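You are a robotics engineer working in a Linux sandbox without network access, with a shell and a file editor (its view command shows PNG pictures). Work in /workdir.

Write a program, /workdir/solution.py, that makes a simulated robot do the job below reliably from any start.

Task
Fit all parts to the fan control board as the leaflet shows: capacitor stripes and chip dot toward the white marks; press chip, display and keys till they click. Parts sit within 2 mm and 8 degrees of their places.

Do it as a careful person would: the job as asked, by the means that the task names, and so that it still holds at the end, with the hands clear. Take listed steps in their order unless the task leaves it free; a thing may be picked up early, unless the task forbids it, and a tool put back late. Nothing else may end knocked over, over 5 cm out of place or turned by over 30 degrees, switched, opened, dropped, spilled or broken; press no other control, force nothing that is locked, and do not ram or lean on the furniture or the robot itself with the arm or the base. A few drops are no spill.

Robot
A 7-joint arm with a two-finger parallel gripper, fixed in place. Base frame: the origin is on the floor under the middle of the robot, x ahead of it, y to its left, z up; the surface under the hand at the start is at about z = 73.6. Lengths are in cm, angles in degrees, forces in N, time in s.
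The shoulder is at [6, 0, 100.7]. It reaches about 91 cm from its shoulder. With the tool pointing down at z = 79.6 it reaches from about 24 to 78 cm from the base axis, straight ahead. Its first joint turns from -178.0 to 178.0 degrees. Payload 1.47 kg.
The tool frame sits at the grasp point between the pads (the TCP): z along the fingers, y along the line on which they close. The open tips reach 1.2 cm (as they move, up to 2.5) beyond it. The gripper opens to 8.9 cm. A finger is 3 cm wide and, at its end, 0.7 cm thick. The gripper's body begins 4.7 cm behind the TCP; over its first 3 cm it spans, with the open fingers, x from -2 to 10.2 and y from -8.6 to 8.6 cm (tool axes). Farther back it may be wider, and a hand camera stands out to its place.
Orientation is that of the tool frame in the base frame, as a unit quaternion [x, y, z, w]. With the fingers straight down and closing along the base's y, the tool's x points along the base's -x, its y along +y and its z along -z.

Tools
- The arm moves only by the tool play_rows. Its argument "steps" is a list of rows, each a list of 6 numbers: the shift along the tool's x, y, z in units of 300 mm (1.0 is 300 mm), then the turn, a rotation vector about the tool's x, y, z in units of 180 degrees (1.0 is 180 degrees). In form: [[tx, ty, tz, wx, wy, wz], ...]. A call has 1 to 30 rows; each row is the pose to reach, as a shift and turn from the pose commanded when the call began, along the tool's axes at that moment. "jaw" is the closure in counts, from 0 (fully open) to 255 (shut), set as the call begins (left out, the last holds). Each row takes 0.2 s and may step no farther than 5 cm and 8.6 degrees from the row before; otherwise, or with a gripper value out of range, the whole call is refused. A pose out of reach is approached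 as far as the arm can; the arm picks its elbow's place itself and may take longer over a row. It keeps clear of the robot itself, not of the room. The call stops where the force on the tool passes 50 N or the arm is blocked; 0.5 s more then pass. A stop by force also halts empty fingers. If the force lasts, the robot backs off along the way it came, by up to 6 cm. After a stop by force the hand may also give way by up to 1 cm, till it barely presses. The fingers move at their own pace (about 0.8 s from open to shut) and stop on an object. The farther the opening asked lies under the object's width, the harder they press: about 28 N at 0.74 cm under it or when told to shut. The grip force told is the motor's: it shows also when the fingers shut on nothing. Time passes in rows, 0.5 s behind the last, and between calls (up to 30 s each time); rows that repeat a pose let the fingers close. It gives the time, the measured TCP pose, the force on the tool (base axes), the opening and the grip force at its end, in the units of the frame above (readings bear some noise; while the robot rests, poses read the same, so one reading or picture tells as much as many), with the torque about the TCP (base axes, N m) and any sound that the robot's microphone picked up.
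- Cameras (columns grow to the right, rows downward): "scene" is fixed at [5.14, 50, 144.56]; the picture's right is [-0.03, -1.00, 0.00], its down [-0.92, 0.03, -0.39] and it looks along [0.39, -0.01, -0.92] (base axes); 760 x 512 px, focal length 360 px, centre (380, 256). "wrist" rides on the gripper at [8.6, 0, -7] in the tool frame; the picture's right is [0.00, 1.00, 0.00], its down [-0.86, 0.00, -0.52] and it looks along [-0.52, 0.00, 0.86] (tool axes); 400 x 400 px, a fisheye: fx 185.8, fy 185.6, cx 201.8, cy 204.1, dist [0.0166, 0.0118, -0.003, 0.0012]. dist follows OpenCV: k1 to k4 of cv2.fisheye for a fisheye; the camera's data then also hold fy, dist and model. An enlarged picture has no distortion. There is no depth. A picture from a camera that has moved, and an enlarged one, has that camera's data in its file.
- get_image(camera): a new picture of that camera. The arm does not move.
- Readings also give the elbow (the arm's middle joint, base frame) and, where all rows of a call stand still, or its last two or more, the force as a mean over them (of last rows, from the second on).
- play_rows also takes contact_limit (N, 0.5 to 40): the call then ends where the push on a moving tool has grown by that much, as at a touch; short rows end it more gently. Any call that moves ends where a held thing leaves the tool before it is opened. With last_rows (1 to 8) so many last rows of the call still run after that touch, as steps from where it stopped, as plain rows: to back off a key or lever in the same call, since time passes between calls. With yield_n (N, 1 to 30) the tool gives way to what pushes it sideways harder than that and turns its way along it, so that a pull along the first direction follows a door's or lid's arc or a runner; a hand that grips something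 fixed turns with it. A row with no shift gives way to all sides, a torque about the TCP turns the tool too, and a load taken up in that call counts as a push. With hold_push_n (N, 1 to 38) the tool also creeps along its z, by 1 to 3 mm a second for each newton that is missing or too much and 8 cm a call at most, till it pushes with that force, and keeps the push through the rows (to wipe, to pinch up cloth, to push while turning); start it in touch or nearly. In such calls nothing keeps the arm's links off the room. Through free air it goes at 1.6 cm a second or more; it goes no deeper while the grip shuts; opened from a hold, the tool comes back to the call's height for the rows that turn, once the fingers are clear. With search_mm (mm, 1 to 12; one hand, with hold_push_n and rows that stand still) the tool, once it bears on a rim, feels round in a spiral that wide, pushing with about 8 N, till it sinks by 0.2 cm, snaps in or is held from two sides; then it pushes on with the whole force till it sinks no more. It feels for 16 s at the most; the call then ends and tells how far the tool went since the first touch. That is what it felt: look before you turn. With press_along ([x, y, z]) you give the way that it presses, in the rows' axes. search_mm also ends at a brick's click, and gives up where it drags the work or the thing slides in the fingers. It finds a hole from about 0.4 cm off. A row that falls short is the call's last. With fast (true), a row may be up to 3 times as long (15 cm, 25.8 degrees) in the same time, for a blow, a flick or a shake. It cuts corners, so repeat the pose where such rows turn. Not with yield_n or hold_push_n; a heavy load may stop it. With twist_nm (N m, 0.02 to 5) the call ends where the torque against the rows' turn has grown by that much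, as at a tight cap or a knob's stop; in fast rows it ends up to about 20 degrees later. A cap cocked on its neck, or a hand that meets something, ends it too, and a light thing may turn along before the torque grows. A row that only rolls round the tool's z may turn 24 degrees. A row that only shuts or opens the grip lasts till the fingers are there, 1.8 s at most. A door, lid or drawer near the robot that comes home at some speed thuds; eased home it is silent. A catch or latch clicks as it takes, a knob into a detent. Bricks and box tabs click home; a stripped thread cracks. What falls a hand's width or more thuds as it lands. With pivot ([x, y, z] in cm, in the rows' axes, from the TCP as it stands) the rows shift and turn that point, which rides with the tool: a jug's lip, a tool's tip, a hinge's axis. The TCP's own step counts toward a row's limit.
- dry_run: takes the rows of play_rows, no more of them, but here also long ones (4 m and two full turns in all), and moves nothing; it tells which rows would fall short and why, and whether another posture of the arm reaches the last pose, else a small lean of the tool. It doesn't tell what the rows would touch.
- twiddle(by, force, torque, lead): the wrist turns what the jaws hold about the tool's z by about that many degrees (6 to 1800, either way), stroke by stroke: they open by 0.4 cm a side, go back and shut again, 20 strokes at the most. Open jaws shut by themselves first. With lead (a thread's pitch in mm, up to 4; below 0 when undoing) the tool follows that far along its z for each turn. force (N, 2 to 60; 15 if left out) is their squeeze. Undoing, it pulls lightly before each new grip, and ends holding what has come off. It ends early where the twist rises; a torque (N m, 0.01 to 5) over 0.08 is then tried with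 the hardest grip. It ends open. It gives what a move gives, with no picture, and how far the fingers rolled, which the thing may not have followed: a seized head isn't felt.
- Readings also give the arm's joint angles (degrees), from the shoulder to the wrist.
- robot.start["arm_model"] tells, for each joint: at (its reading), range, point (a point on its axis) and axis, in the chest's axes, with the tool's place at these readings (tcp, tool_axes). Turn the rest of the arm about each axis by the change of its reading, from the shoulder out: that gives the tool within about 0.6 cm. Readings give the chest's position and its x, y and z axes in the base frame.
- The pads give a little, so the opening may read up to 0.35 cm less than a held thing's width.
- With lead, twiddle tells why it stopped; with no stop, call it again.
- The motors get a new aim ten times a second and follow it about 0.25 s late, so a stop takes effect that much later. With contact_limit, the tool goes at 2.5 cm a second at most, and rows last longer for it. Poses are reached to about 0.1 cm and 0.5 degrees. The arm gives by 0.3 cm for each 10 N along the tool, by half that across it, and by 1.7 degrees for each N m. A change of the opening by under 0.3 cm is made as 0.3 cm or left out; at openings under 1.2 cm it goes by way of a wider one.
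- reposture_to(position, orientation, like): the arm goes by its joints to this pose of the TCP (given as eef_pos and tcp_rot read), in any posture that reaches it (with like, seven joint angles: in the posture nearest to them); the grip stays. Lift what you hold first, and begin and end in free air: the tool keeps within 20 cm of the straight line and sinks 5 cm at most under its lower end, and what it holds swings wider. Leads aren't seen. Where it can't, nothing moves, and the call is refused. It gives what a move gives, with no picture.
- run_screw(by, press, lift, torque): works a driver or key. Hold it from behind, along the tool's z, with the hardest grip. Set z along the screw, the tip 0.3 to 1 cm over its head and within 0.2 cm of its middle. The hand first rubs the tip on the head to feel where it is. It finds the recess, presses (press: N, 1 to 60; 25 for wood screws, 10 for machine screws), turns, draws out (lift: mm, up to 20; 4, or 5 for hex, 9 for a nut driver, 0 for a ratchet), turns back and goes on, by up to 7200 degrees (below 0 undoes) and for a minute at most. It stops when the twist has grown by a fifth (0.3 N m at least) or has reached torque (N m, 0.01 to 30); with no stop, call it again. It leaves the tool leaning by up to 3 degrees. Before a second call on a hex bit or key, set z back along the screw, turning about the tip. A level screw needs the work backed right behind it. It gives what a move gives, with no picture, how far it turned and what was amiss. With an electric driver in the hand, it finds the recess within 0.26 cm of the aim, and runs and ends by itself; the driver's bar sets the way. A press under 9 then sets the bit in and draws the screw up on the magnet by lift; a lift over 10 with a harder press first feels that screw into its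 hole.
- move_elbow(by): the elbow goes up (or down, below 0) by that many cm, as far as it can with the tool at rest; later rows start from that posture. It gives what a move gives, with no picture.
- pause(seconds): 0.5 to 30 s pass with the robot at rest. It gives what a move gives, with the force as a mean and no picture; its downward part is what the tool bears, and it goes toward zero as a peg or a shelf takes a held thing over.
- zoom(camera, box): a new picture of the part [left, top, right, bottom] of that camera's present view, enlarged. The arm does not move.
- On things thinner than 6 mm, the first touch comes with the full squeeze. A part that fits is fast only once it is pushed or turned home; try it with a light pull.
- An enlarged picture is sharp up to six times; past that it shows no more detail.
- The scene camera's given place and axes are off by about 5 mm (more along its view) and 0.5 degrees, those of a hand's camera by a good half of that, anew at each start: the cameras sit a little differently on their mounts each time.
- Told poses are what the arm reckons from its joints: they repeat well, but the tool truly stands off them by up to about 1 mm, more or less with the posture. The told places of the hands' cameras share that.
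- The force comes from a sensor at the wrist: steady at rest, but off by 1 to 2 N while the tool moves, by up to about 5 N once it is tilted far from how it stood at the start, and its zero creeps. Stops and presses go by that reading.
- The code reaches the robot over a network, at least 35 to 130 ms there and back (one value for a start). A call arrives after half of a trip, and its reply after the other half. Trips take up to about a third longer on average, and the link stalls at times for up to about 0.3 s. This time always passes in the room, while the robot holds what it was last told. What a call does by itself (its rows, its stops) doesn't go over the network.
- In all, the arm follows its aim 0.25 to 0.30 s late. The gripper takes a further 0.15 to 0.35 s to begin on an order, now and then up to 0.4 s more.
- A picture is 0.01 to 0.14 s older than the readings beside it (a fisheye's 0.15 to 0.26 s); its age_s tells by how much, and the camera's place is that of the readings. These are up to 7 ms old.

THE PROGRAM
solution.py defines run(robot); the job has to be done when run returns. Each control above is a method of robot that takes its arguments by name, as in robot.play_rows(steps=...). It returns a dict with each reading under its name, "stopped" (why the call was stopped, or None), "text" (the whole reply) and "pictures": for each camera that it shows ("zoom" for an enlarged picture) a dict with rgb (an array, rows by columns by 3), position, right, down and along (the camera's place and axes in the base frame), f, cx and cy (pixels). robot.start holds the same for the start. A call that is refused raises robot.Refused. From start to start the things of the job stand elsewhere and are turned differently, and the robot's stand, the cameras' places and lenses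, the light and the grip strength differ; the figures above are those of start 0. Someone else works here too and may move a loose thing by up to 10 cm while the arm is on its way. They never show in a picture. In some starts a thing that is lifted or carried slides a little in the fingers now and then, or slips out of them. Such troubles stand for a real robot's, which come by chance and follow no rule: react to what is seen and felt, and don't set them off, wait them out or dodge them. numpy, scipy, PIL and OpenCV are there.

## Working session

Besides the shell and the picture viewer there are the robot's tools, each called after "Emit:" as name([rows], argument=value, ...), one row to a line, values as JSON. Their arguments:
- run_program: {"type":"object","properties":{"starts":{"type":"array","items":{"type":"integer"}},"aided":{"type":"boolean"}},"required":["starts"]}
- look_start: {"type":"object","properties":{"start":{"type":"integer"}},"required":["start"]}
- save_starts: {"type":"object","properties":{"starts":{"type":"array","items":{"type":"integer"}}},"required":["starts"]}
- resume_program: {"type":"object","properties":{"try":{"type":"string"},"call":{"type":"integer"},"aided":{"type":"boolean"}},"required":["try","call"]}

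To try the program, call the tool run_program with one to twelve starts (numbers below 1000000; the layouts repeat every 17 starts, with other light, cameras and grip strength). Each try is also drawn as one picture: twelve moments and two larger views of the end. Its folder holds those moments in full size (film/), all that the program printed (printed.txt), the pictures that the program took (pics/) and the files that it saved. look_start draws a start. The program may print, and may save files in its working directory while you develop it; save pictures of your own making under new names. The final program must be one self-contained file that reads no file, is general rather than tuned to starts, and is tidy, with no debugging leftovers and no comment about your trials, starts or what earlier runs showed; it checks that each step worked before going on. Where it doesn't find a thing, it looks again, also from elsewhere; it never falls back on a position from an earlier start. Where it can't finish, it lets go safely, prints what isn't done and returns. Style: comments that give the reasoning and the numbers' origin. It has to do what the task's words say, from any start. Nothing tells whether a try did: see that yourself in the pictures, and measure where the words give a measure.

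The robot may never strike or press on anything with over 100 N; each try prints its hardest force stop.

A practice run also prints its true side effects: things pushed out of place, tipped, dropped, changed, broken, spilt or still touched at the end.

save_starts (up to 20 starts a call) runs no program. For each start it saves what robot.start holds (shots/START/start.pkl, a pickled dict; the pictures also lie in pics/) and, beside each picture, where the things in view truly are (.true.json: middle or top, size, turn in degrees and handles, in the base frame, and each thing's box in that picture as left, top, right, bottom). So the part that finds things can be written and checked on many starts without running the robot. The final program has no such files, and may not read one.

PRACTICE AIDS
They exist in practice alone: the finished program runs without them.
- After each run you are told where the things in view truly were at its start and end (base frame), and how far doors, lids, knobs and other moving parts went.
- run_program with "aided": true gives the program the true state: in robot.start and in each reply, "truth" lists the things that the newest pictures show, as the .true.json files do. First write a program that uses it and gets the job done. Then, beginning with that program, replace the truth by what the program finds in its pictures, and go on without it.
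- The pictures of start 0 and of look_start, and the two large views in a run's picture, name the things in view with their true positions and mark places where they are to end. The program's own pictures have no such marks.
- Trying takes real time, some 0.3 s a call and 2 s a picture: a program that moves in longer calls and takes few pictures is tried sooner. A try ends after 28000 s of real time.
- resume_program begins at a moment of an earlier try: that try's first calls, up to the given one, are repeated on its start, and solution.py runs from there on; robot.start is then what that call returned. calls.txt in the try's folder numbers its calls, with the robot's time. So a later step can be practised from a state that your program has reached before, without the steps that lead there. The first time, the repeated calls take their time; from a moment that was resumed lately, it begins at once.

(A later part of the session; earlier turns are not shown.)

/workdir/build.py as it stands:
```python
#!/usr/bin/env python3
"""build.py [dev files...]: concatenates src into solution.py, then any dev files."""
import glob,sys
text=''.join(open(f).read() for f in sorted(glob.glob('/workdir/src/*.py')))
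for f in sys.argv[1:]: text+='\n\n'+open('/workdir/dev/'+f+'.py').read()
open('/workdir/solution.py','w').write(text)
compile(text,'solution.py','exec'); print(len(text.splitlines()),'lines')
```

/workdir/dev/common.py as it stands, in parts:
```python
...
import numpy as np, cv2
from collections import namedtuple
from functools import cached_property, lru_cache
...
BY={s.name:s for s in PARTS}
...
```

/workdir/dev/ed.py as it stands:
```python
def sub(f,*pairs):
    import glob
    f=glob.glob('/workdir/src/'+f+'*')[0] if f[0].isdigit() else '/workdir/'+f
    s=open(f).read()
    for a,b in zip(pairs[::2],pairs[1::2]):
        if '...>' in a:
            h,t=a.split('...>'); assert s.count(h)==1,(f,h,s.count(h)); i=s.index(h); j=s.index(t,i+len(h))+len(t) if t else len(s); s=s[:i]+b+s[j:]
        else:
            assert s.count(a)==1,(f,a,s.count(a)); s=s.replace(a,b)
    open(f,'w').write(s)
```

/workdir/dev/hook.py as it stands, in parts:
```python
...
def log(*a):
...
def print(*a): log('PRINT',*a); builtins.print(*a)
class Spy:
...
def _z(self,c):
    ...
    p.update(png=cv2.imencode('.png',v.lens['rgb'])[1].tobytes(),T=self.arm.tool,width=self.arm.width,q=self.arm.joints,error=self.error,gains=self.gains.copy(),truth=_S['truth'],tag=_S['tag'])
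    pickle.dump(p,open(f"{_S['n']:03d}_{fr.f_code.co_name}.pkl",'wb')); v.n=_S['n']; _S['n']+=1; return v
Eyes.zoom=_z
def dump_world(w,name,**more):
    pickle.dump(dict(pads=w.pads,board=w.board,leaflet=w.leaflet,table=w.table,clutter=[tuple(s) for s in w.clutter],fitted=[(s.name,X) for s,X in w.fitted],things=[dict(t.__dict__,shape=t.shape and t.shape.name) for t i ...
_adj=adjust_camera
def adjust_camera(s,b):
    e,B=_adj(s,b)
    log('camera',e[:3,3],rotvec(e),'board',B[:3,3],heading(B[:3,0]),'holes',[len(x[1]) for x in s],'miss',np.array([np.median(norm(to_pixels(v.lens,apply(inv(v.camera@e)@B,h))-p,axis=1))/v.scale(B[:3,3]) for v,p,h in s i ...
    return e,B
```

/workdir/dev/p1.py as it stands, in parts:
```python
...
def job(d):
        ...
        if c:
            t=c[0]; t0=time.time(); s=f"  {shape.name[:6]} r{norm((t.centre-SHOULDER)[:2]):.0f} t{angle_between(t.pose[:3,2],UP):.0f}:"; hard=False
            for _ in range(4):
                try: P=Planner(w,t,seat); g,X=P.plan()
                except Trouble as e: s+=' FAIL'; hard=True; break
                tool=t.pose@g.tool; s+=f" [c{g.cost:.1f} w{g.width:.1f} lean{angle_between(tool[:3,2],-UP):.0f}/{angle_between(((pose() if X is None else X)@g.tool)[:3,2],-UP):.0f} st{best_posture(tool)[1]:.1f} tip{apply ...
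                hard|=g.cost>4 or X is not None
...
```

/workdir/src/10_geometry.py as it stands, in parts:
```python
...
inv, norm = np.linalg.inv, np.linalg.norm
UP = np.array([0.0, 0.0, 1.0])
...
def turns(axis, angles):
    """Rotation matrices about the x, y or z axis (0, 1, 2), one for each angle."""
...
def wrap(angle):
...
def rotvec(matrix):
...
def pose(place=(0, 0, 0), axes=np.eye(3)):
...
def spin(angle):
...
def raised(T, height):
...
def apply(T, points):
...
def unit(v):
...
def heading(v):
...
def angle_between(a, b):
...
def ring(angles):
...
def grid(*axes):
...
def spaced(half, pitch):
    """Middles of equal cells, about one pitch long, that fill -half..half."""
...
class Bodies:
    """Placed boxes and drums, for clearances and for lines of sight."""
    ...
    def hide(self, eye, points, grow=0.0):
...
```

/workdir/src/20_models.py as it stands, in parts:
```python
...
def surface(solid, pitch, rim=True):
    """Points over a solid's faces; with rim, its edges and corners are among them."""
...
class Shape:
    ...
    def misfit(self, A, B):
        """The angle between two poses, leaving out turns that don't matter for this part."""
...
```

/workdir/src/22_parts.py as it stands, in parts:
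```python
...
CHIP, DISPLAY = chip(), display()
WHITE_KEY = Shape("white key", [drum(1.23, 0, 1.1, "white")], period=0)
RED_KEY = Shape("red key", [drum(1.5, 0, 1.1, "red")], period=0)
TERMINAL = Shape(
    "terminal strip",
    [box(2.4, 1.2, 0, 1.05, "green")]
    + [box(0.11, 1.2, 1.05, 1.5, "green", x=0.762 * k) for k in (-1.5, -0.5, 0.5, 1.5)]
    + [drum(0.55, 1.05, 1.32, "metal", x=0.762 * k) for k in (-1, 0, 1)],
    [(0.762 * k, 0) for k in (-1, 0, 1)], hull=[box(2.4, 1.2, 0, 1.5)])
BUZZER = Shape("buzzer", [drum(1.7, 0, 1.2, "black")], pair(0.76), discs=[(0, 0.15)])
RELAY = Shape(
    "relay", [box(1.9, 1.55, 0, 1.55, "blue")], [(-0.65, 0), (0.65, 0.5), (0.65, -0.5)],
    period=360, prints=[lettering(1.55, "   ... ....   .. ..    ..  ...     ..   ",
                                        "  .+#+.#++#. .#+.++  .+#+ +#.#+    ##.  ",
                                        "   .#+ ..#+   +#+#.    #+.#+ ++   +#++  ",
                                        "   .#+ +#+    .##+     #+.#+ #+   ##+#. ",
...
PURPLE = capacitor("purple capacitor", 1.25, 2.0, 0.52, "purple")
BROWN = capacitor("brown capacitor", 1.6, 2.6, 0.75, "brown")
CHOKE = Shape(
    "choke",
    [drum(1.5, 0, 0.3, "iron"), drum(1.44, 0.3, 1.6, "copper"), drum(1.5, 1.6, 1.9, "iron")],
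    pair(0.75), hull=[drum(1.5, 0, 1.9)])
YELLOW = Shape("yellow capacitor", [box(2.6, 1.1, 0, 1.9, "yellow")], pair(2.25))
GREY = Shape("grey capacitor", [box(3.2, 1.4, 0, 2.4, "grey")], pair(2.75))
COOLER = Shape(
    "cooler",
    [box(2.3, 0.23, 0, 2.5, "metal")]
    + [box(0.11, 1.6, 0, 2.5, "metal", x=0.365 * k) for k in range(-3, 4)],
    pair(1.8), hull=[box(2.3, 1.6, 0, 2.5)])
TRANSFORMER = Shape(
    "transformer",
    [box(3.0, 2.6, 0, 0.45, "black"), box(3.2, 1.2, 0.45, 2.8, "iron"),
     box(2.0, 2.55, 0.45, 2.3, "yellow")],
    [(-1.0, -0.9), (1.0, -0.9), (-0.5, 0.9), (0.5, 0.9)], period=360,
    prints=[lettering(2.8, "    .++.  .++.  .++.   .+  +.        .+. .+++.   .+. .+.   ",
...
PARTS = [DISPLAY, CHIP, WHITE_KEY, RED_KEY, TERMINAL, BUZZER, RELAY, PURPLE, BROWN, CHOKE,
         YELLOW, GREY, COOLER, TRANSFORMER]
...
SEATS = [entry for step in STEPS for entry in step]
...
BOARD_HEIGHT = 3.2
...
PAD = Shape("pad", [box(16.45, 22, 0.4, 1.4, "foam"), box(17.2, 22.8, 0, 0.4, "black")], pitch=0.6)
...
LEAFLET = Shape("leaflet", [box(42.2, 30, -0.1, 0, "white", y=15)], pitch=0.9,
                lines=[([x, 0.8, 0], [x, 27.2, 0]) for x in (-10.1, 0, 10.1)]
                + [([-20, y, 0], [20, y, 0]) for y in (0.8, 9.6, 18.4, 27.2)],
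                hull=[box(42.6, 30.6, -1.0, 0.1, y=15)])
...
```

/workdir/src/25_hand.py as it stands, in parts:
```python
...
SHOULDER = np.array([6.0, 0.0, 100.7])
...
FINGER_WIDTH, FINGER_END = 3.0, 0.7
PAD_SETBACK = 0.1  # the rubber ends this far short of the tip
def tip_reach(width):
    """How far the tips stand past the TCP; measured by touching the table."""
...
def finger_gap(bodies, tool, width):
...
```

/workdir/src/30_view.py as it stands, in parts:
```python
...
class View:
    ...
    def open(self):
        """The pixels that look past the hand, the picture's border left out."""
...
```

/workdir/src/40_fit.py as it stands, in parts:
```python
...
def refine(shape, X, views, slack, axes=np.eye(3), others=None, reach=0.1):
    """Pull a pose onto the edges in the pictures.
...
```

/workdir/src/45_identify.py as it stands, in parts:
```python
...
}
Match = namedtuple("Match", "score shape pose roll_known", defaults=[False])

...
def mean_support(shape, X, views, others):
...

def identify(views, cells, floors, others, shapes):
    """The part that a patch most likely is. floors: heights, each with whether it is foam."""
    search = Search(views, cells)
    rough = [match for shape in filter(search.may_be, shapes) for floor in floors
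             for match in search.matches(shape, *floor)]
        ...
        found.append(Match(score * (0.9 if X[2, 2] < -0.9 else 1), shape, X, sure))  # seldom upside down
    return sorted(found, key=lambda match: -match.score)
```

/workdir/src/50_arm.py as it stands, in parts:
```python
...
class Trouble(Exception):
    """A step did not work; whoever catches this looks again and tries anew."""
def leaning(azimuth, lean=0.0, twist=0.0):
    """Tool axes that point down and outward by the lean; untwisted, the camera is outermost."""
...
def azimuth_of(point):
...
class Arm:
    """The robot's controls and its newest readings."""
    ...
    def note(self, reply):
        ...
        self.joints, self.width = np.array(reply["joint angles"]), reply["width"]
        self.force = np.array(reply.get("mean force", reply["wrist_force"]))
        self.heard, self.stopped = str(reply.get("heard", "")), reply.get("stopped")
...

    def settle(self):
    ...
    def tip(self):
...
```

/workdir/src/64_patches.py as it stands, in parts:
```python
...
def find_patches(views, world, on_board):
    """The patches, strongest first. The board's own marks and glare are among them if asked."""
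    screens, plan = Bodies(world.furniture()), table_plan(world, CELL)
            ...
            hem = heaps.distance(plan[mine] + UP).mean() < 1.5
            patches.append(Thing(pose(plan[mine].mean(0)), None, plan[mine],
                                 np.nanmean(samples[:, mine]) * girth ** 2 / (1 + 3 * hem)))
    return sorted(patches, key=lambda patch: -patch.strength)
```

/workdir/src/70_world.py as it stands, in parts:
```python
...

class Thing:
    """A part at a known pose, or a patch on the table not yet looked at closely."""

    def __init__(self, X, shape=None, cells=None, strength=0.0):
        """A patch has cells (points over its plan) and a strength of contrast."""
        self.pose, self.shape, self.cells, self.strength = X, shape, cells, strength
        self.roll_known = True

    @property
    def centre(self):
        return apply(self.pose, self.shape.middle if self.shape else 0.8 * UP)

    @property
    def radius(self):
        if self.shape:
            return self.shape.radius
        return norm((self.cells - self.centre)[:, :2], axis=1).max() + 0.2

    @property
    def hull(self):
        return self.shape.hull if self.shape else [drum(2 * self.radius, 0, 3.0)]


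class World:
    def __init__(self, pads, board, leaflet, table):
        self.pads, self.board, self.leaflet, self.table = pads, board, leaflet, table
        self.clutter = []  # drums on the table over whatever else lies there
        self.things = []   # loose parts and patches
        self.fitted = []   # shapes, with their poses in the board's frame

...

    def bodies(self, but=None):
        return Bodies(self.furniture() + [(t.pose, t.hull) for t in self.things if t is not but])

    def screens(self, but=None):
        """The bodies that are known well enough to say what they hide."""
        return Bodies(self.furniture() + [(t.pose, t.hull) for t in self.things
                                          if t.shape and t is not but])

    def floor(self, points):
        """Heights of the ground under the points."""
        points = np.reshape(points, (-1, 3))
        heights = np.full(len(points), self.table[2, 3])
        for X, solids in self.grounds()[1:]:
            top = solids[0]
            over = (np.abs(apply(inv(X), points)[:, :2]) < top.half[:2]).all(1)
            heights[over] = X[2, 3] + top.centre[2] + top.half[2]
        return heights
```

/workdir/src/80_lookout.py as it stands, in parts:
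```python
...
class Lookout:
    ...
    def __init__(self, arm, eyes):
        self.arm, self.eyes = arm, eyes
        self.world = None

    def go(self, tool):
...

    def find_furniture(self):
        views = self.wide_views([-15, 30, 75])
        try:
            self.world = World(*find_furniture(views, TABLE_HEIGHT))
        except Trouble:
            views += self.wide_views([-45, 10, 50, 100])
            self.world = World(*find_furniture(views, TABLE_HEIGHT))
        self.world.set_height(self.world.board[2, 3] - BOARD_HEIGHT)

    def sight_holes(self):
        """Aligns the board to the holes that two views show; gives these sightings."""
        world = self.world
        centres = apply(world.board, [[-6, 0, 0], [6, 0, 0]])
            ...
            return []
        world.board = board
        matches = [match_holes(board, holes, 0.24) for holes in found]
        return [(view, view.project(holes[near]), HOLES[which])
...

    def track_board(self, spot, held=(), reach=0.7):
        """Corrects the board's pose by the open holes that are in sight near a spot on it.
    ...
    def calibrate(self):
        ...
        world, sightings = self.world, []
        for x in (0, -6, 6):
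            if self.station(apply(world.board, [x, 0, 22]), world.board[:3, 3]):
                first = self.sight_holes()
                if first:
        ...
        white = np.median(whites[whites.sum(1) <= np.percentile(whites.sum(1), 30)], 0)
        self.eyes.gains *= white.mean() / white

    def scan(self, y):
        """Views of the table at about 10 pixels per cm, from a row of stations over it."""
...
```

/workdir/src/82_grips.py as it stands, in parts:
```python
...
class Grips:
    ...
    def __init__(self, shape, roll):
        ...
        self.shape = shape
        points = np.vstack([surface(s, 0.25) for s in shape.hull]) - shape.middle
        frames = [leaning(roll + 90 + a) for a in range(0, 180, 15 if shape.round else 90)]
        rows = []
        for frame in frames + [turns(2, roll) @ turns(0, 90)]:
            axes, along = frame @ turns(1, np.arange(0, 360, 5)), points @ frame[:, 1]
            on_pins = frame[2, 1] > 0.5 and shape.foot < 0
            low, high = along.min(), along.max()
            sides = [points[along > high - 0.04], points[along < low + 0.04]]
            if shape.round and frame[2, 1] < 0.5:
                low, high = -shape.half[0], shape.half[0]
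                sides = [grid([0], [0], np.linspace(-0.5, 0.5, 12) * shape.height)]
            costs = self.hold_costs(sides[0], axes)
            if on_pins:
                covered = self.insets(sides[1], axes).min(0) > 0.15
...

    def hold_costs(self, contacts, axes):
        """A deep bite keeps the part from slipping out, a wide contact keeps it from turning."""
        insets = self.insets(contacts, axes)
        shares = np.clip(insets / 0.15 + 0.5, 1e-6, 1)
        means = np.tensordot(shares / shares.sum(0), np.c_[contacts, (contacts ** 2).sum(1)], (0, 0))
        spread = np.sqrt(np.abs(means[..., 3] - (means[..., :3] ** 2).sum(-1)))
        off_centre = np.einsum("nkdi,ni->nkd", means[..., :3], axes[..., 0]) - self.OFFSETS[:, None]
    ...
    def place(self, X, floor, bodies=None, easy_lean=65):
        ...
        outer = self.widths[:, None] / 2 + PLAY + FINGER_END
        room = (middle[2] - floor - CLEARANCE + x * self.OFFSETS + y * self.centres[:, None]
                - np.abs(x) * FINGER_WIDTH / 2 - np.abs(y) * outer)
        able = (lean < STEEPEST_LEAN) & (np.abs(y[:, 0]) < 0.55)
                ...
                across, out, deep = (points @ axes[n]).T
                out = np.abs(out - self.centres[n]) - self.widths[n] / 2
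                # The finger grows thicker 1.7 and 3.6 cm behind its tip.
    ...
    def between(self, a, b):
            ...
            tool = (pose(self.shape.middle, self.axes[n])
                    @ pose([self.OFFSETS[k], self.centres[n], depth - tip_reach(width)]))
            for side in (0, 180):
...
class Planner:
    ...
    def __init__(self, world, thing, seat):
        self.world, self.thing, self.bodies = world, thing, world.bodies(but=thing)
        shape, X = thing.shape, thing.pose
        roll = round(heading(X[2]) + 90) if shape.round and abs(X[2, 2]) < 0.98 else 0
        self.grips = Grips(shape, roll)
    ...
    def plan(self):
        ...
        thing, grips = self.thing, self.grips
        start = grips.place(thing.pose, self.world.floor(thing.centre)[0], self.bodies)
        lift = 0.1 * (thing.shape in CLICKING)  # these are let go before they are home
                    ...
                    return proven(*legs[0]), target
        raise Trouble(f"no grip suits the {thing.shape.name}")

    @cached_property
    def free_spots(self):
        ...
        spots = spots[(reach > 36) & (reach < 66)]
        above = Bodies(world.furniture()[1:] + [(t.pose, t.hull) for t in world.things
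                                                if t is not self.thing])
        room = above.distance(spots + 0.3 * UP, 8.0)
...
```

```bash
cd /workdir/dev; python3 - <<'E'
from ed import sub
sub('82',
'''        points = np.vstack([surface(s, 0.25) for s in shape.hull]) - shape.middle...>        self.least = np.minimum.accumulate(self.costs, axis=2)
''','''        points = np.vstack([surface(s, 0.25) for s in shape.hull]) - shape.middle
        frames = [leaning(roll + 90 + a) for a in range(0, 180, 15 if shape.round else 90)]
        rows = []
        for frame in frames + [turns(2, roll) @ turns(0, 90)] * bool(shape.foot == 0):
            axes, along = frame @ turns(1, np.arange(0, 360, 5)), points @ frame[:, 1]
            width, contacts = np.ptp(along), points[along > along.max() - 0.04]
            if shape.round and frame[2, 1] < 0.5:
                width = 2 * shape.half[0]
                contacts = grid([0], [0], np.linspace(-0.5, 0.5, 12) * shape.height)
            rows.append((axes, self.hold_costs(contacts, axes), np.full(len(axes), width)))
        self.axes, self.costs, self.widths = map(np.concatenate, zip(*rows))
        self.least = np.minimum.accumulate(self.costs, axis=2)
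''',
'''    def insets(self, contacts, axes):...>        insets = self.insets(contacts, axes)
''','''    def hold_costs(self, contacts, axes):
        """A deep bite keeps the part from slipping out, a wide contact keeps it from turning."""
        across, deep = ((contacts @ axes[..., k].T)[..., None, None] for k in (0, 2))
        insets = np.minimum(np.float32(FINGER_WIDTH / 2 - np.abs(across - self.OFFSETS[:, None])),
                            np.float32(self.DEPTHS - deep)) - PAD_SETBACK
''',
'''x * self.OFFSETS + y * self.centres[:, None]
                - np.abs(x)''','''x * self.OFFSETS
                - np.abs(x)''',
'np.abs(out - self.centres[n])','np.abs(out)',
'self.OFFSETS[k], self.centres[n], depth','self.OFFSETS[k], 0, depth',
'''        shape, X = thing.shape, thing.pose
''','''        self.floor = world.floor(thing.centre)[0]
        shape, X = thing.shape, thing.pose
''',
'self.world.floor(thing.centre)[0], self.bodies)','self.floor, self.bodies)',
'''        raise Trouble(f"no grip suits the {thing.shape.name}")
''','''        return self.haul()

    def pinches(self):
        """Grips with level jaws on whatever faces, edges or rims lie opposite each other."""
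        thing = self.thing
        shape, room = thing.shape, thing.centre[2] - self.floor - CLEARANCE
        points = np.vstack([surface(s, 0.12) for s in shape.hull])
        on_pin, points = points[:, 2] < -0.1, apply(thing.pose, points) - thing.centre
        first = heading(thing.pose[:3, np.abs(thing.pose[2, :3]).argmin()])
        for azimuth, lean, offset, short in product(
                first + np.arange(0, 360, 10), range(0, 51, 5), Grips.OFFSETS, (0, 0.3, 0.6)):
            axes = leaning(azimuth, lean)
            x, _, z = axes[2]
            depth = (room + x * (offset - FINGER_WIDTH / 2)) / -z - short
            across, out, deep = (points @ axes).T
            inset = np.minimum(FINGER_WIDTH / 2 - np.abs(across - offset), depth - deep)
            low, high = out[inset > -0.15].min(initial=0), out[inset > -0.15].max(initial=0)
            a, b = ((np.abs(out - end) < 0.03) & (inset > 0.25) for end in (low, high))
            if a.any() and b.any() and high - low > 1:
                skew = np.hypot(across[a, None] - across[b], deep[a, None] - deep[b]).min()
                cost = (10 * skew / (high - low) + 0.4 / min(inset[a].max(), inset[b].max())
                        + 0.5 * abs(across[a | b].mean()) + on_pin[a | b].any() + (lean / 65) ** 2)
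                tool = (inv(thing.pose) @ pose(thing.centre, axes)
                        @ pose([offset, (low + high) / 2, depth - tip_reach(high - low)]))
                yield from (Grip(cost, tool @ spin(side), high - low) for side in (0, 180))

    def haul(self):
        """A part that lies too far out or too hemmed in is first fetched, as it lies, to an open spot."""
        thing, best = self.thing, Grip(7.0, None, None)
        for grip in sorted(self.pinches(), key=lambda entry: entry.cost):
            if grip.cost < best.cost:
                cost = grip.cost + effort(thing.pose @ grip.tool, grip.width, self.bodies)
                best = min(best, grip._replace(cost=cost), key=lambda entry: entry.cost)
        target = self.stage(raised(thing.pose, -self.floor), [best]) if best.width else None
        if target is None:
            raise Trouble(f"no grip suits the {thing.shape.name}")
        return best, target
''')
sub('dev/p2.py','''    k=[r[1]''','''    t0=time.time()
    try:
        g,X=P.haul(); T=t.pose@g.tool; print('   haul',round(g.cost,1),'w',round(g.width,2),'lean',round(angle_between(T[:3,2],-UP)),'y',g.tool[:3,1].round(2),'tip',apply(g.tool,UP*2.5).round(1),round(time.time()-t0,1))
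    except Trouble as e: print('   ',e)
    k=[r[1]''')
E
python3 p2.py
```

```text
/014_start0 choke r 79.0 bench [-30.   18.    0.7] leaf [-31.7   2.7   0.7] yaw vs radial -103 {'reach0': 54} 10
   haul 1.7 w 1.9 lean 20 y [-0.  0.  1.] tip [ 0.1 -0.6  1. ] 0.7
014_start20 choke r 85.0 bench [-25.6  22.9   0.7] leaf [-27.1   6.5   0.7] yaw vs radial -94 {'reach0': 54} 10
   haul 4.1 w 2.65 lean 45 y [0.34 0.06 0.94] tip [-0.7 -0.6  1. ] 1.2
014_start20 yellow capacitor r 80.0 bench [-28.8  15.7   0.7] leaf [-30.6  -0.6   0.7] yaw vs radial -66 {'reach0': 54} 10
   haul 1.0 w 1.9 lean 30 y [-0.  0.  1.] tip [0.9 0.2 0.9] 0.9
014_start21 choke r 83.0 bench [-39.4   4.1   0.8] leaf [-35.4 -14.2   0.8] yaw vs radial -90 {'reach0': 54} 10
   haul 1.8 w 1.9 lean 25 y [ 0. -0.  1.] tip [1.  0.2 1. ] 0.8
014_start27 chip r 60.0 bench [-21.1  -2.8   1.4] leaf [-20.8 -18.2   1.4] yaw vs radial -157 {} 10
    no grip suits the chip
014_start27 yellow capacitor r 83.0 bench [-33.9  16.7   0.6] leaf [-31.5   2.5   0.6] yaw vs radial -118 {'reach0': 54} 10
   haul 1.2 w 1.9 lean 40 y [-0. -0.  1.] tip [0.7 0.5 1. ] 0.8
014_start28 yellow capacitor r 79.0 bench [-44.2  -2.6   0.8] leaf [-53.2 -12.    0.8] yaw vs radial -73 {'reach0': 54} 10
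   haul 1.0 w 1.9 lean 25 y [-0. -0.  1.] tip [0.9 0.3 1. ] 0.9
014_start32 buzzer r 82.0 bench [-30.9  17.3   0.9] leaf [-34.5   1.6   0.9] yaw vs radial 82 {'reach0': 288} 10
   haul 2.1 w 2.07 lean 30 y [ 0.   -0.86 -0.51] tip [ 1.  -0.   0.6] 1.2
014_start32 grey capacitor r 81.0 bench [33.2 16.6  0.8] leaf [29.6  1.7  0.8] yaw vs radial -71 {'reach0': 54} 10
   haul 0.9 w 2.4 lean 30 y [0. 0. 1.] tip [-0.6 -0.2  1.2] 0.9
016_start22 yellow capacitor r 74.0 bench [-43.5   5.9   0.6] leaf [-48.5  -7.1   0.6] yaw vs radial 77 {'reach0': 54} 10
   haul 1.0 w 1.9 lean 25 y [ 0. -0. -1.] tip [-0.9  0.2  0.9] 0.7
016_start25 yellow capacitor r 56.0 bench [-15.8  -7.    0.6] leaf [-20.5 -23.3   0.6] yaw vs radial 9 {} 10
   haul 1.0 w 1.9 lean 10 y [-0. -0.  1.] tip [-0.6  0.2  0.9] 0.9
016_start33 yellow capacitor r 43.0 bench [-21.1 -12.9   0.8] leaf [-24.7 -29.6   0.8] yaw vs radial 72 {'ok': 30, 'body0': 4} 10
   haul 1.0 w 1.92 lean 15 y [ 0.   -0.02 -1.  ] tip [0.9 0.2 1. ] 0.6
```

```bash
cd /workdir/dev; cp -r ../src ../src_v1; python3 - <<'E'
from ed import sub
sub('70',
'class Thing:...>class World:','''class Thing:
    """A loose part. score: how well the pictures bore it out."""

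    def __init__(self, score, shape, X, roll_known):
        self.score, self.shape, self.pose, self.roll_known = score, shape, X, roll_known

    @property
    def centre(self):
        return apply(self.pose, self.shape.middle)


class Patch:
    """Ground on which something may lie. cells: points over it. strength: its contrast."""

    def __init__(self, cells, strength=0.0):
        self.cells, self.strength = cells, strength
        self.centre = cells.mean(0) + 0.8 * UP
        self.radius = norm((cells - self.centre)[:, :2], axis=1).max() + 0.2

    def apart_from(self, things):
        """What the things leave unexplained, if a part could lie there: no patch or one."""
        bodies = Bodies([(thing.pose, thing.shape.hull) for thing in things])
        cells = self.cells[bodies.distance(self.cells + 0.55 * UP) > 0.6]
        return [Patch(cells, self.strength)] if len(cells) * CELL ** 2 > 0.6 else []


class World:''',
'''        self.things = []   # loose parts and patches
''','''        self.patches = []  # not yet looked at closely, likeliest first
        self.things = []
''',
'''    def bodies(self, but=None):...>    def floor(''','''    def bodies(self, but=None):
        return Bodies(self.furniture() + self.loose(but))

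    def loose(self, but=None):
        return [(thing.pose, thing.shape.hull) for thing in self.things if thing is not but]

    def missing(self):
        """How many parts are neither fitted nor found for sure."""
        shapes = Counter(shape for shape, _ in SEATS) - Counter(shape for shape, _ in self.fitted)
        return sum((shapes - Counter(t.shape for t in self.things if t.score > SURE)).values())

    def patch_around(self, point, radius):
        cells = point + grid(spaced(radius, CELL), spaced(radius, CELL), [0])
        cells = cells[norm(cells - point, axis=1) < radius]
        return Patch(np.c_[cells[:, :2], self.floor(cells)])

    def floor(''')
sub('00','import namedtuple','import Counter, namedtuple')
sub('64','''patches.append(Thing(pose(plan[mine].mean(0)), None, plan[mine],
                                 np.nanmean(samples[:, mine]) * girth ** 2 / (1 + 3 * hem)))
    return sorted(patches, key=lambda patch: -patch.strength)''','''patches.append(Patch(plan[mine], np.nanmean(samples[:, mine]) * girth ** 2 / (1 + 3 * hem)))
    return patches''','"""The patches, strongest first. The board','"""The patches on the table. The board')
sub('45','Match = namedtuple','SURE, LIKELY = 0.48, 0.36  # parts score over 0.5; knots, print and folds of cloth under 0.35\nMatch = namedtuple',
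'''    return sorted(found, key=lambda match: -match.score)''','''    return max(found, key=lambda match: match.score)''')
sub('82','''Bodies(world.furniture()[1:] + [(t.pose, t.hull) for t in world.things
                                                if t is not self.thing])''','Bodies(world.furniture()[1:] + world.loose(but=self.thing))')
sub('80',
'''    def find_furniture(self):...>    def sight_holes''','''    def find_furniture(self):
        height = self.world.table[2, 3] if self.world else TABLE_HEIGHT
        views = self.wide_views([-15, 30, 75])
        try:
            found = find_furniture(views, height)
        except Trouble:
            found = find_furniture(views + self.wide_views([-45, 10, 50, 100]), height)
        world = self.world = self.world or World(*found)
        world.pads, world.board, world.leaflet, world.table = found
        world.set_height(height if self.calibrated else world.board[2, 3] - BOARD_HEIGHT)

    def sight_holes''',
'''        self.world = None
''','''        self.world, self.calibrated = None, False
        self.lost_at = None  # where a part that has gone missing was last
''',
'''    def track_board(''','''    def locate_board(self):
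        """Finds the board by its holes from above, also if it was moved; gives the sightings."""
        world = self.world
        for x in (0, 0, -6, 6):
            if self.station(apply(world.board, [x, 0, 22]), world.board[:3, 3]):
                sightings = self.sight_holes()
                if sightings:
                    return sightings
            if self.station(apply(world.board, [x, 0, 36]), world.board[:3, 3]):
                height = world.table[2, 3]
                world.board = find_board([self.eyes.look(world.board[:3, 3], 28)],
                                         raised(world.board, -BOARD_HEIGHT))
                world.set_height(height)
        raise Trouble("the board's holes are not in sight")

    def track_board(''',
'''        world.board = board
        matches''','''        world.board = settle_board(board, np.vstack(found))
        matches''',
'''        for x in (0, -6, 6):
            if self.station(apply(world.board, [x, 0, 22]), world.board[:3, 3]):
                first...>world.board = resect_board(first, world.board)''','''        first = self.locate_board()
        world.board = resect_board(first, world.board)''',
'''        self.eyes.gains *= white.mean() / white
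''','''        self.eyes.gains *= white.mean() / white
        self.calibrated = True
''',
'''    def close_views(self, thing, others=(), count=3, turned=0):...>''','''    def survey(self, rows=(0,)):
        """Maps what lies about. Parts that still lie where they lay stay known."""
        world = self.world
        ahead = azimuth_of(world.board[:3, 3])
        world.clutter = find_clutter(self.wide_views([ahead - 30, ahead + 5, ahead + 40]), world)
        views = [view for y in rows for view in self.scan(y)]
        slack = [1, 1, 0.01, 0.01, 0.01, 3]
        world.pads = [refine(PAD, X, views, slack, reach=0.4) for X in world.pads]
        world.leaflet = refine(LEAFLET, world.leaflet, views, slack, reach=0.6)
        world.set_height(world.table[2, 3])
        patches = find_patches(views, world, on_board=self.lost_at is not None)
        world.things = [thing for thing in world.things if any(
            norm((patch.cells - thing.centre)[:, :2], axis=1).min() < 0.5 for patch in patches)]
        centre, spread = (world.board[:3, 3], 50) if self.lost_at is None else (self.lost_at, 20)
        world.patches = sorted(
            (rest for patch in patches for rest in patch.apart_from(world.things)),
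            key=lambda p: -p.strength / (1 + (norm((p.centre - centre)[:2]) / spread) ** 4))[:45]

    def close_views(self, patch, others=(), turned=0):
        """Views of a patch from above and from two sides, and of other patches on the way."""
        point, bodies = patch.centre, self.world.bodies()
        probes = point + ring(np.arange(0, 360, 60)) * 0.6 * patch.radius
        ways = [UP] + [UP * np.cos(np.radians(tilt)) + side * np.sin(np.radians(tilt))
                       for tilt in (20, 30, 42)
                       for side in ring(azimuth_of(point) + turned + np.arange(0, 360, 30))]
        hidden = [bodies.hide(point + 21 * way, probes, -0.1).mean() for way in ways]
        views, used = {p: [] for p in (patch, *others)}, []

        def merit(k):
            apart = min([angle_between(ways[k], way) for way in used], default=0)
            spread = sum(angle_between(ways[k], way) for way in used)
            return apart + 0.3 * spread - 0.3 * angle_between(ways[k], UP) - 80 * hidden[k]

        for _ in range(3):
            for k, distance in product(sorted(range(len(ways)), key=merit, reverse=True), (21, 28)):
                tool = self.eyes.vantage(point + distance * ways[k], point, bodies)
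                if tool is not None:
                    self.go(tool)
                    used.append(ways[k])
                    for p in views:
                        if self.eyes.frames(tool, p.centre):
                            views[p].append(self.eyes.look(p.centre, p.radius + 1.3))
                    break
        return views

    def inspect(self, patch, others=()):
        """Looks closely at a patch, and at others near it; gives the parts that were found."""
        world, found = self.world, []
        for place, views in self.close_views(patch, others).items():
            if place is not patch and len(views) < 3:
                continue
            world.patches = [p for p in world.patches if p is not place]
            floors = [(height, abs(height - world.table[2, 3] - PAD.height) < 0.1)
                      for height in np.unique(place.cells[:, 2].round(3))]
            rests = place.apart_from(world.things) if views else []
            while rests and len(world.things) < 2 * len(SEATS):
                rest = rests.pop()
                match = identify(views, rest.cells, floors, world.bodies())
                if 0.8 * LIKELY < match.score < SURE and len(views) < 4:
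                    views += self.close_views(rest, turned=75)[rest]
                    match = identify(views, rest.cells, floors, world.bodies())
                if match.score > LIKELY:
                    found.append(Thing(*match))
                    world.things.append(found[-1])
                    rests = rest.apart_from(world.things) if rest.strength else []
        return found

    def find(self, shape):
        """A loose part of a shape. All others are identified too, as they may be in the way."""
        world = self.world
        for rows in ((), (0,), (-15, 0, 18)):
            if rows:
                self.find_furniture()
                self.locate_board()
                self.survey(rows)
            while world.patches and world.missing():
                likely = world.patches[:world.missing() + 2]
                patch = min(likely[:world.missing()], key=lambda p: norm(p.centre - self.arm.tip))
                world.patches.remove(patch)
                self.inspect(patch, [p for p in likely if 0 < norm(p.centre - patch.centre) < 6])
            things = [thing for thing in world.things if thing.shape is shape]
            if things:
                world.patches = []
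                # A lying part needs the more room at the board, so it goes first.
                return min(things, key=lambda thing: (thing.score < SURE, thing.pose[2, 2] > 0.9))
        raise Trouble(f"no {shape.name} is in sight")
''')
sub('45','def identify(views, cells, floors, others, shapes):','def identify(views, cells, floors, others):','filter(search.may_be, shapes)','filter(search.may_be, PARTS)')
E
cat > ../src/85_handler.py <<'E'


# ---------------------------------------------------------------------------
# Picking up and setting down
# ---------------------------------------------------------------------------

SQUEEZE = 0.6  # the opening is asked this far under the part's width: about 25 N


def sliding_axes(tool):
    """Level along the pads, across them, and upward along them."""
    y = tool[:3, 1]
    z = unit(UP - y * y[2])
    return np.c_[np.cross(y, z), y, z]


def above(tool, height):
    """The tool drawn up along its pads, so that the fingers keep clear of the part between them."""
    return pose(sliding_axes(tool)[:, 2] * height) @ tool


class Handler:
    """Takes a part, keeps track of how it sits in the fingers, and lets it go."""

    def __init__(self, lookout):
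        self.lookout, self.arm, self.eyes = lookout, lookout.arm, lookout.eyes
        self.thing = None  # the held part; its pose is where it was taken from
        self.grip = None

    @property
    def world(self):
        return self.lookout.world

    @property
    def load_pose(self):
        return self.arm.tool @ inv(self.grip.tool)

    def opening(self, tool, width, bodies):
        """The widest of a few openings for which the fingers have room to spare."""
        needed = min(CLEARANCE, finger_gap(bodies, tool, width + 2 * PLAY)) - 0.05
        plays = [p for p in (0.8, 0.55) if all(finger_gap(bodies, tool, width + 2 * q) > needed
                                               for q in (0.6, p + 0.2))]
        return width + 2 * max(plays, default=PLAY)

    def lower(self, tool, pace=2.5):
        if not self.arm.move(tool, pace=pace, contact_limit=6):
            raise Trouble(f"stopped on the way down ({self.arm.stopped})")

    def forget(self, thing):
        self.world.things.remove(thing)
        self.lookout.lost_at = thing.centre

    def confirm(self, thing):
        """Checks that a part still lies in front of the fingers, and corrects its place."""
        shape, others = thing.shape, self.world.bodies(but=thing)
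        views = [self.eyes.look(thing.centre, shape.radius + 1)]
        X = refine(shape, thing.pose, views, [0.15, 0.15, 0.01, 0.01, 0.01, 3], others=others)
        if rate(shape, X, views, others) < 0.8 * LIKELY:
            self.forget(thing)
            self.world.patches = [self.world.patch_around(thing.centre, 3)]
            raise Trouble(f"the {shape.name} is not where it was seen")
        thing.pose = X

    def pick(self, thing, grip):
        arm, bodies = self.arm, self.world.bodies(but=thing)
        opening = self.opening(thing.pose @ grip.tool, grip.width, bodies)
        arm.set_width(grip.width + 2)
        self.lookout.go(above(thing.pose @ grip.tool, HOVER))
        self.confirm(thing)
        tool = thing.pose @ grip.tool
        self.forget(thing)
        self.world.patches = [self.world.patch_around(thing.centre, 3)]
        arm.set_width(opening)
        self.lower(above(tool, 2.5))
        self.lower(above(tool, 0.4))
        arm.move(tool, pace=0.15, contact_limit=3)
        arm.set_width(grip.width - SQUEEZE)
        if not -0.4 < arm.width - grip.width < 0.4:
            arm.set_width(opening)
            raise Trouble(f"the fingers shut to {arm.width} cm on the {thing.shape.name}")
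        self.thing, self.grip = thing, grip._replace(width=arm.width)
        # The fingers centre the part; along the pads it stays where it lay.
        offset = apply(inv(tool), arm.tool[:3, 3]) * [1, 0, 1]
        self.note_load(arm.tool @ pose(-offset) @ inv(grip.tool))
        arm.shift(UP, pace=0.3, rest=0)
        arm.shift((HOVER - 1) * UP)
        self.look_at_load()

    def note_load(self, X):
        self.grip = self.grip._replace(tool=inv(X) @ self.arm.tool)
        points = np.vstack([surface(solid, 0.6) for solid in self.thing.shape.hull])
        self.arm.load = apply(inv(self.grip.tool), points)

    def holding(self):
        """Empty fingers go on shutting."""
        self.arm.settle()
        if self.thing and self.arm.grip_force < 3:
            self.thing, self.arm.load = None, np.zeros((0, 3))
            self.lookout.lost_at = self.arm.tip
            self.world.patches = [self.world.patch_around(self.arm.tip, 4)]
        return self.thing is not None

    def look_at_load(self):
        """Measures how the held part sits; it may have slid or turned between the pads."""
        shape = self.thing.shape
        if not self.holding():
            raise Trouble(f"the {shape.name} left the fingers")
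        X, axes = self.load_pose, sliding_axes(self.arm.tool)
        views = [self.eyes.look(apply(X, shape.middle), shape.radius + 1)]
        X = refine(shape, X, views, [0.1, 0.05, 0.02, 1, 3, 1], axes)
        self.note_load(X)

    def let_go(self):
        """Opens as far as there is room and draws the fingers out."""
        arm = self.arm
        opening = self.opening(arm.tool, arm.width, self.world.bodies())
        self.thing, arm.load = None, np.zeros((0, 3))
        arm.set_width(opening)
        arm.shift(sliding_axes(arm.tool)[:, 2] * HOVER, pace=1.5)

    def set_down(self, X):
        """Lowers the held part till it touches, at a pose or as near to that as the grip allows."""
        arm, shape = self.arm, self.thing.shape
        self.lookout.go(raised(X @ self.grip.tool, HOVER))
        self.look_at_load()
        self.lower(raised(X @ self.grip.tool, 0.7))
        arm.touch(-1.0 * UP, 2.5)
        arm.shift(0.12 * UP)
        self.let_go()
        self.lookout.lost_at = apply(X, shape.middle)
        self.world.patches = [self.world.patch_around(self.lookout.lost_at, 2.5)]
E
cat > ../src/90_fitter.py <<'E'


# ---------------------------------------------------------------------------
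# Fitting
# ---------------------------------------------------------------------------

class Fitter(Handler):

    def best_seat(self, seat):
        """Of the poses in which the held part fits its seat, the easiest for the arm (board frame)."""
        world, grip, bodies = self.world, self.grip, self.world.bodies()
        poses = [pose(seat) @ spin(roll) for roll in range(0, 360, self.thing.shape.period or 30)]
        efforts = [effort(raised(world.board @ X @ grip.tool, 0.15), grip.width, bodies) for X in poses]
        if np.isinf(min(efforts)):
            raise Trouble(f"the {self.thing.shape.name} sits badly in the fingers")
        return poses[np.argmin(efforts)]

    def over(self, seat, height):
        return raised(self.world.board @ seat @ self.grip.tool, height)

    def offset(self, seat, X):
        return apply(inv(self.world.board @ seat), X[:3, 3])

    def approach(self, seat):
        """Brings the held part over its seat, wherever the board now stands."""
        X = self.best_seat(seat)
        self.lookout.go(self.over(X, HOVER))
        if not self.lookout.track_board(seat, [(self.load_pose, self.thing.shape.hull)]):
            self.lookout.locate_board()
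            X = self.best_seat(seat)
            self.lookout.go(self.over(X, HOVER))
            self.lookout.track_board(seat, [(self.load_pose, self.thing.shape.hull)])
        self.look_at_load()
        return X

    def enter(self, seat):
        """Feels the held part's pins into their holes; tells whether it sank."""
        arm = self.arm
        self.lower(self.over(seat, 1.6))
        self.look_at_load()
        self.lower(self.over(seat, 0.8))
        log('   before', self.offset(seat, self.load_pose), arm.force)
        arm.touch(self.over(seat, -0.1)[:3, 3] - arm.tool[:3, 3])
        self.clicked |= "snap" in arm.heard
        log('   touch', self.offset(seat, self.load_pose), arm.force, arm.heard)
        arm.shift(rest=5, hold_push_n=14, search_mm=3)
        self.clicked |= "snap" in arm.heard
        log('   search', self.offset(seat, self.load_pose), arm.force, arm.heard, arm.stopped)
        arm.shift(0.3 * UP)
        self.look_at_load()
        log('   eased', self.offset(seat, self.load_pose), arm.force)
        return self.offset(seat, self.load_pose)[2] < 0.3

    def press(self, shape, seat):
        arm, world = self.arm, self.world
        top, bodies = apply(world.board @ seat, UP * shape.height), world.bodies()
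        tools = [pose(top + UP * tip_reach(0), leaning(heading(world.board[:, 0]) + yaw))
                 for yaw in range(0, 360, 90)]
        tool = min(tools, key=lambda T: effort(T, -2 * PLAY, bodies))
        self.lookout.go(raised(tool, 4))
        X = self.look_at_seat(shape, seat)
        arm.set_width(0)
        self.lower(raised(tool, 1.6))
        self.lower(raised(tool, 0.7))
        zero = arm.force
        arm.touch(-1.0 * UP)
        for _ in range(12):
            self.clicked |= "snap" in arm.heard
            push = arm.force - zero
            log('   press', arm.tip - top, push, arm.heard)
            if push[2] > 33 or self.clicked:
                break
            arm.shift(push * [0.015, 0.015, 0] - 0.033 * min(8, 37 - push[2]) * UP, pace=0.1)
        arm.shift(HOVER * UP)
        arm.set_width(4)
        X = self.look_at_seat(shape, seat)

    def look_at_seat(self, shape, seat):
        X, others = self.world.board @ seat, self.world.bodies()
        views = [self.eyes.look(apply(X, shape.middle), shape.radius + 1)]
        X = refine(shape, X, views, [0.03, 0.03, 0.3, 3, 3, 3], others=others, reach=0.15)
        log('   seat', self.offset(seat, X), shape.misfit(X, self.world.board @ seat), rate(shape, X, views, others), truth(shape, X, self.world.board @ seat))
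        return X

    def insert(self, place):
        shape, self.clicked = self.thing.shape, False
        for _ in range(3):
            seat = self.approach(place)
            if self.enter(seat):
                break
            self.arm.shift(HOVER * UP)
        else:
            raise Trouble(f"the {shape.name} does not go in")
        self.let_go()
        self.world.patches = []
        self.press(shape, seat)
        self.world.fitted.append((shape, seat))

    def recover(self):
        """Gets the hand clear and empty after a trouble."""
        if self.arm.tip[2] < self.world.board[2, 3] + HOVER:
            self.arm.shift(HOVER * UP)
        if self.holding():
            self.set_down(self.thing.pose)

    def fit(self, shape, place):
        troubles = 0
        for _ in range(12):
            try:
                thing = self.lookout.find(shape)
                if shape is DISPLAY and thing.pose[:3, 0] @ self.world.table[:3, 0] < 0:
                    thing.pose = thing.pose @ spin(180)
                grip, rest = Planner(self.world, thing, place).plan()
                self.pick(thing, grip)
                if rest is None:
                    self.insert(place)
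                    return True
                self.set_down(rest)
            except Trouble as trouble:
                print(f"{shape.name}: {trouble}")
                self.recover()
                troubles += 1
                if troubles > 3:
                    break
        return False

    def work(self):
        for _ in range(3):
            try:
                self.lookout.find_furniture()
                self.lookout.calibrate()
                self.lookout.survey()
                break
            except Trouble as trouble:
                print(trouble)
        for shape, place in SEATS:
            self.fit(shape, place)


def run(robot):
    arm = Arm(robot)
    Fitter(Lookout(arm, Eyes(arm))).work()
E
python3 - <<'E'
from ed import sub
sub('50','''        self.force = np''','''        self.grip_force = reply["grip_force"]
        self.force = np''')
sub('dev/hook.py','def dump_world...>_adj=adjust_camera','''def dump_world(w,name,**more):
    pickle.dump(dict(pads=w.pads,board=w.board,leaflet=w.leaflet,table=w.table,clutter=[tuple(s) for s in w.clutter],fitted=[(s.name,X) for s,X in w.fitted],things=[(t.score,t.shape.name,t.pose,t.roll_known) for t in w.things],patches=[(p.cells,p.strength) for p in w.patches],**more),open(name+'.pk','wb'))
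TN={'round buzzer':BUZZER,'terminal strip':TERMINAL,'blue relay':RELAY,'small purple capacitor':PURPLE,'tall brown capacitor':BROWN,'copper choke':CHOKE,'yellow filter capacitor':YELLOW,'grey motor capacitor':GREY,'finned board cooler':COOLER,'small transformer':TRANSFORMER,'long chip':CHIP,'two-digit display':DISPLAY,'cream key cap':WHITE_KEY,'red key cap':RED_KEY}
def truth(shape,X,F=None):
    """true centre less the centre at F (or X); tilt; yaw less F's"""
    F=X if F is None else F; m=UP*(shape.height+shape.foot)/2; T=[t for t in _S['truth'] if TN.get(t['name']) is shape]
    if not T: return 'T-'
    t=min(T,key=lambda t:norm(apply(X,m)-t['centre']))
    return f"T{t['centre']-apply(F,m)} tilt {t.get('tilt')}/{angle_between(F[:3,2],UP):.0f} yaw {wrap(t.get('yaw',0)-heading(F[:3,0])):.0f}"
def trace(cls,name,pre=None,post=None):
    f=getattr(cls,name)
    def g(*a,**k):
        if pre: pre(*a,**k)
        r=f(*a,**k)
        if post: post(r,*a,**k)
        return r
    setattr(cls,name,g)
def _fit(s,shape,place): log('=====',shape.name,place); dump_world(s.world,f"w{_S['calls']:04d}",error=s.eyes.error,gains=s.eyes.gains)
trace(Fitter,'fit',_fit)
def _plan(r,s):
    g,X=r; t=s.thing; tool=t.pose@g.tool; dump_world(s.world,f"p{_S['calls']:04d}",k=s.world.things.index(t))
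    log(f"  plan r{norm((t.centre-SHOULDER)[:2]):.0f} t{angle_between(t.pose[:3,2],UP):.0f} ->",'seat' if X is None else f"t{angle_between(X[:3,2],UP):.0f} {X[:3,3]}",f"c{g.cost:.1f} w{g.width:.1f} lean{angle_between(tool[:3,2],-UP):.0f}/{angle_between(((pose() if X is None else X)@g.tool)[:3,2],-UP):.0f} tip{apply(g.tool,UP*tip_reach(g.width)).round(1)} y{g.tool[:3,1]}")
trace(Planner,'plan',None,_plan)
def _c0(s,t): _S['X0']=t.pose
def _c1(r,s,t): log('  confirm',t.centre-apply(_S['X0'],t.shape.middle),'rate',_S['rate'],truth(t.shape,t.pose))
trace(Handler,'confirm',_c0,_c1)
_rate=rate
def rate(*a): _S['rate']=_rate(*a); return _S['rate']
def _l0(s,*a,**k): _S['G0']=s.grip.tool
def _l1(r,s,*a,**k):
    sh=s.thing.shape; X0=s.arm.tool@inv(_S['G0']); X=s.load_pose; A=sliding_axes(s.arm.tool)
    pickle.dump(dict(shape=sh.name,X0=X0,X=X,view=_S['n']-1,a=a,k=k),open(f"h{_S['n']-1:03d}.pk",'wb'))
    log('  load',(apply(X,sh.middle)-apply(X0,sh.middle))@A,(rotvec(X@inv(X0))@A).round(),'w',s.arm.width,s.arm.grip_force,'sup',mean_support(sh,X,[_S['v']],None),truth(sh,X))
trace(Handler,'look_at_load',_l0,_l1)
def _t0_(s,*a,**k): _S['B0']=s.world.board.copy()
def _t1(r,s,spot=(0,0,0),*a,**k): log('  board',bool(r),apply(s.world.board,spot)-apply(_S['B0'],spot),rotvec(s.world.board@inv(_S['B0']))[2])
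trace(Lookout,'track_board',_t0_,_t1); trace(Lookout,'locate_board',_t0_,_t1)
def _sv(r,s,*a): log('survey',len(s.world.patches),'patches',len(s.world.things),'things'); dump_world(s.world,f"s{_S['calls']:04d}")
trace(Lookout,'survey',None,_sv)
_identify=identify
def identify(views,cells,floors,others):
    m=_identify(views,cells,floors,others)
    pickle.dump(dict(views=[v.n for v in views],cells=cells,floors=floors,others=others.__dict__,m=(m.score,m.shape and m.shape.name,m.pose,m.roll_known)),open(f"i{views[0].n:03d}_{len(views)}_{len(cells)}.pk",'wb'))
    log(' id',[v.n for v in views],cells.mean(0),m.score,*((m.shape.name,m.roll_known,truth(m.shape,m.pose)) if m.shape else ()))
    return m
_run=run
def run(robot):
    try: _run(Spy(robot))
    except Exception: log(traceback.format_exc()); builtins.print('CRASH')
    log('end')
_adj=adjust_camera''','v.n=_S[\'n\'];','v.n=_S[\'n\']; _S[\'v\']=v;')
sub('dev/common.py',"    for t in d['things']:...>w.things.append(T)\n","    w.things=[Thing(a,BY[b],c,e) for a,b,c,e in d['things']]; w.patches=[Patch(*p) for p in d['patches']]\n")
E
cd ..; python3 build.py hook
```

```text
2351 lines
```

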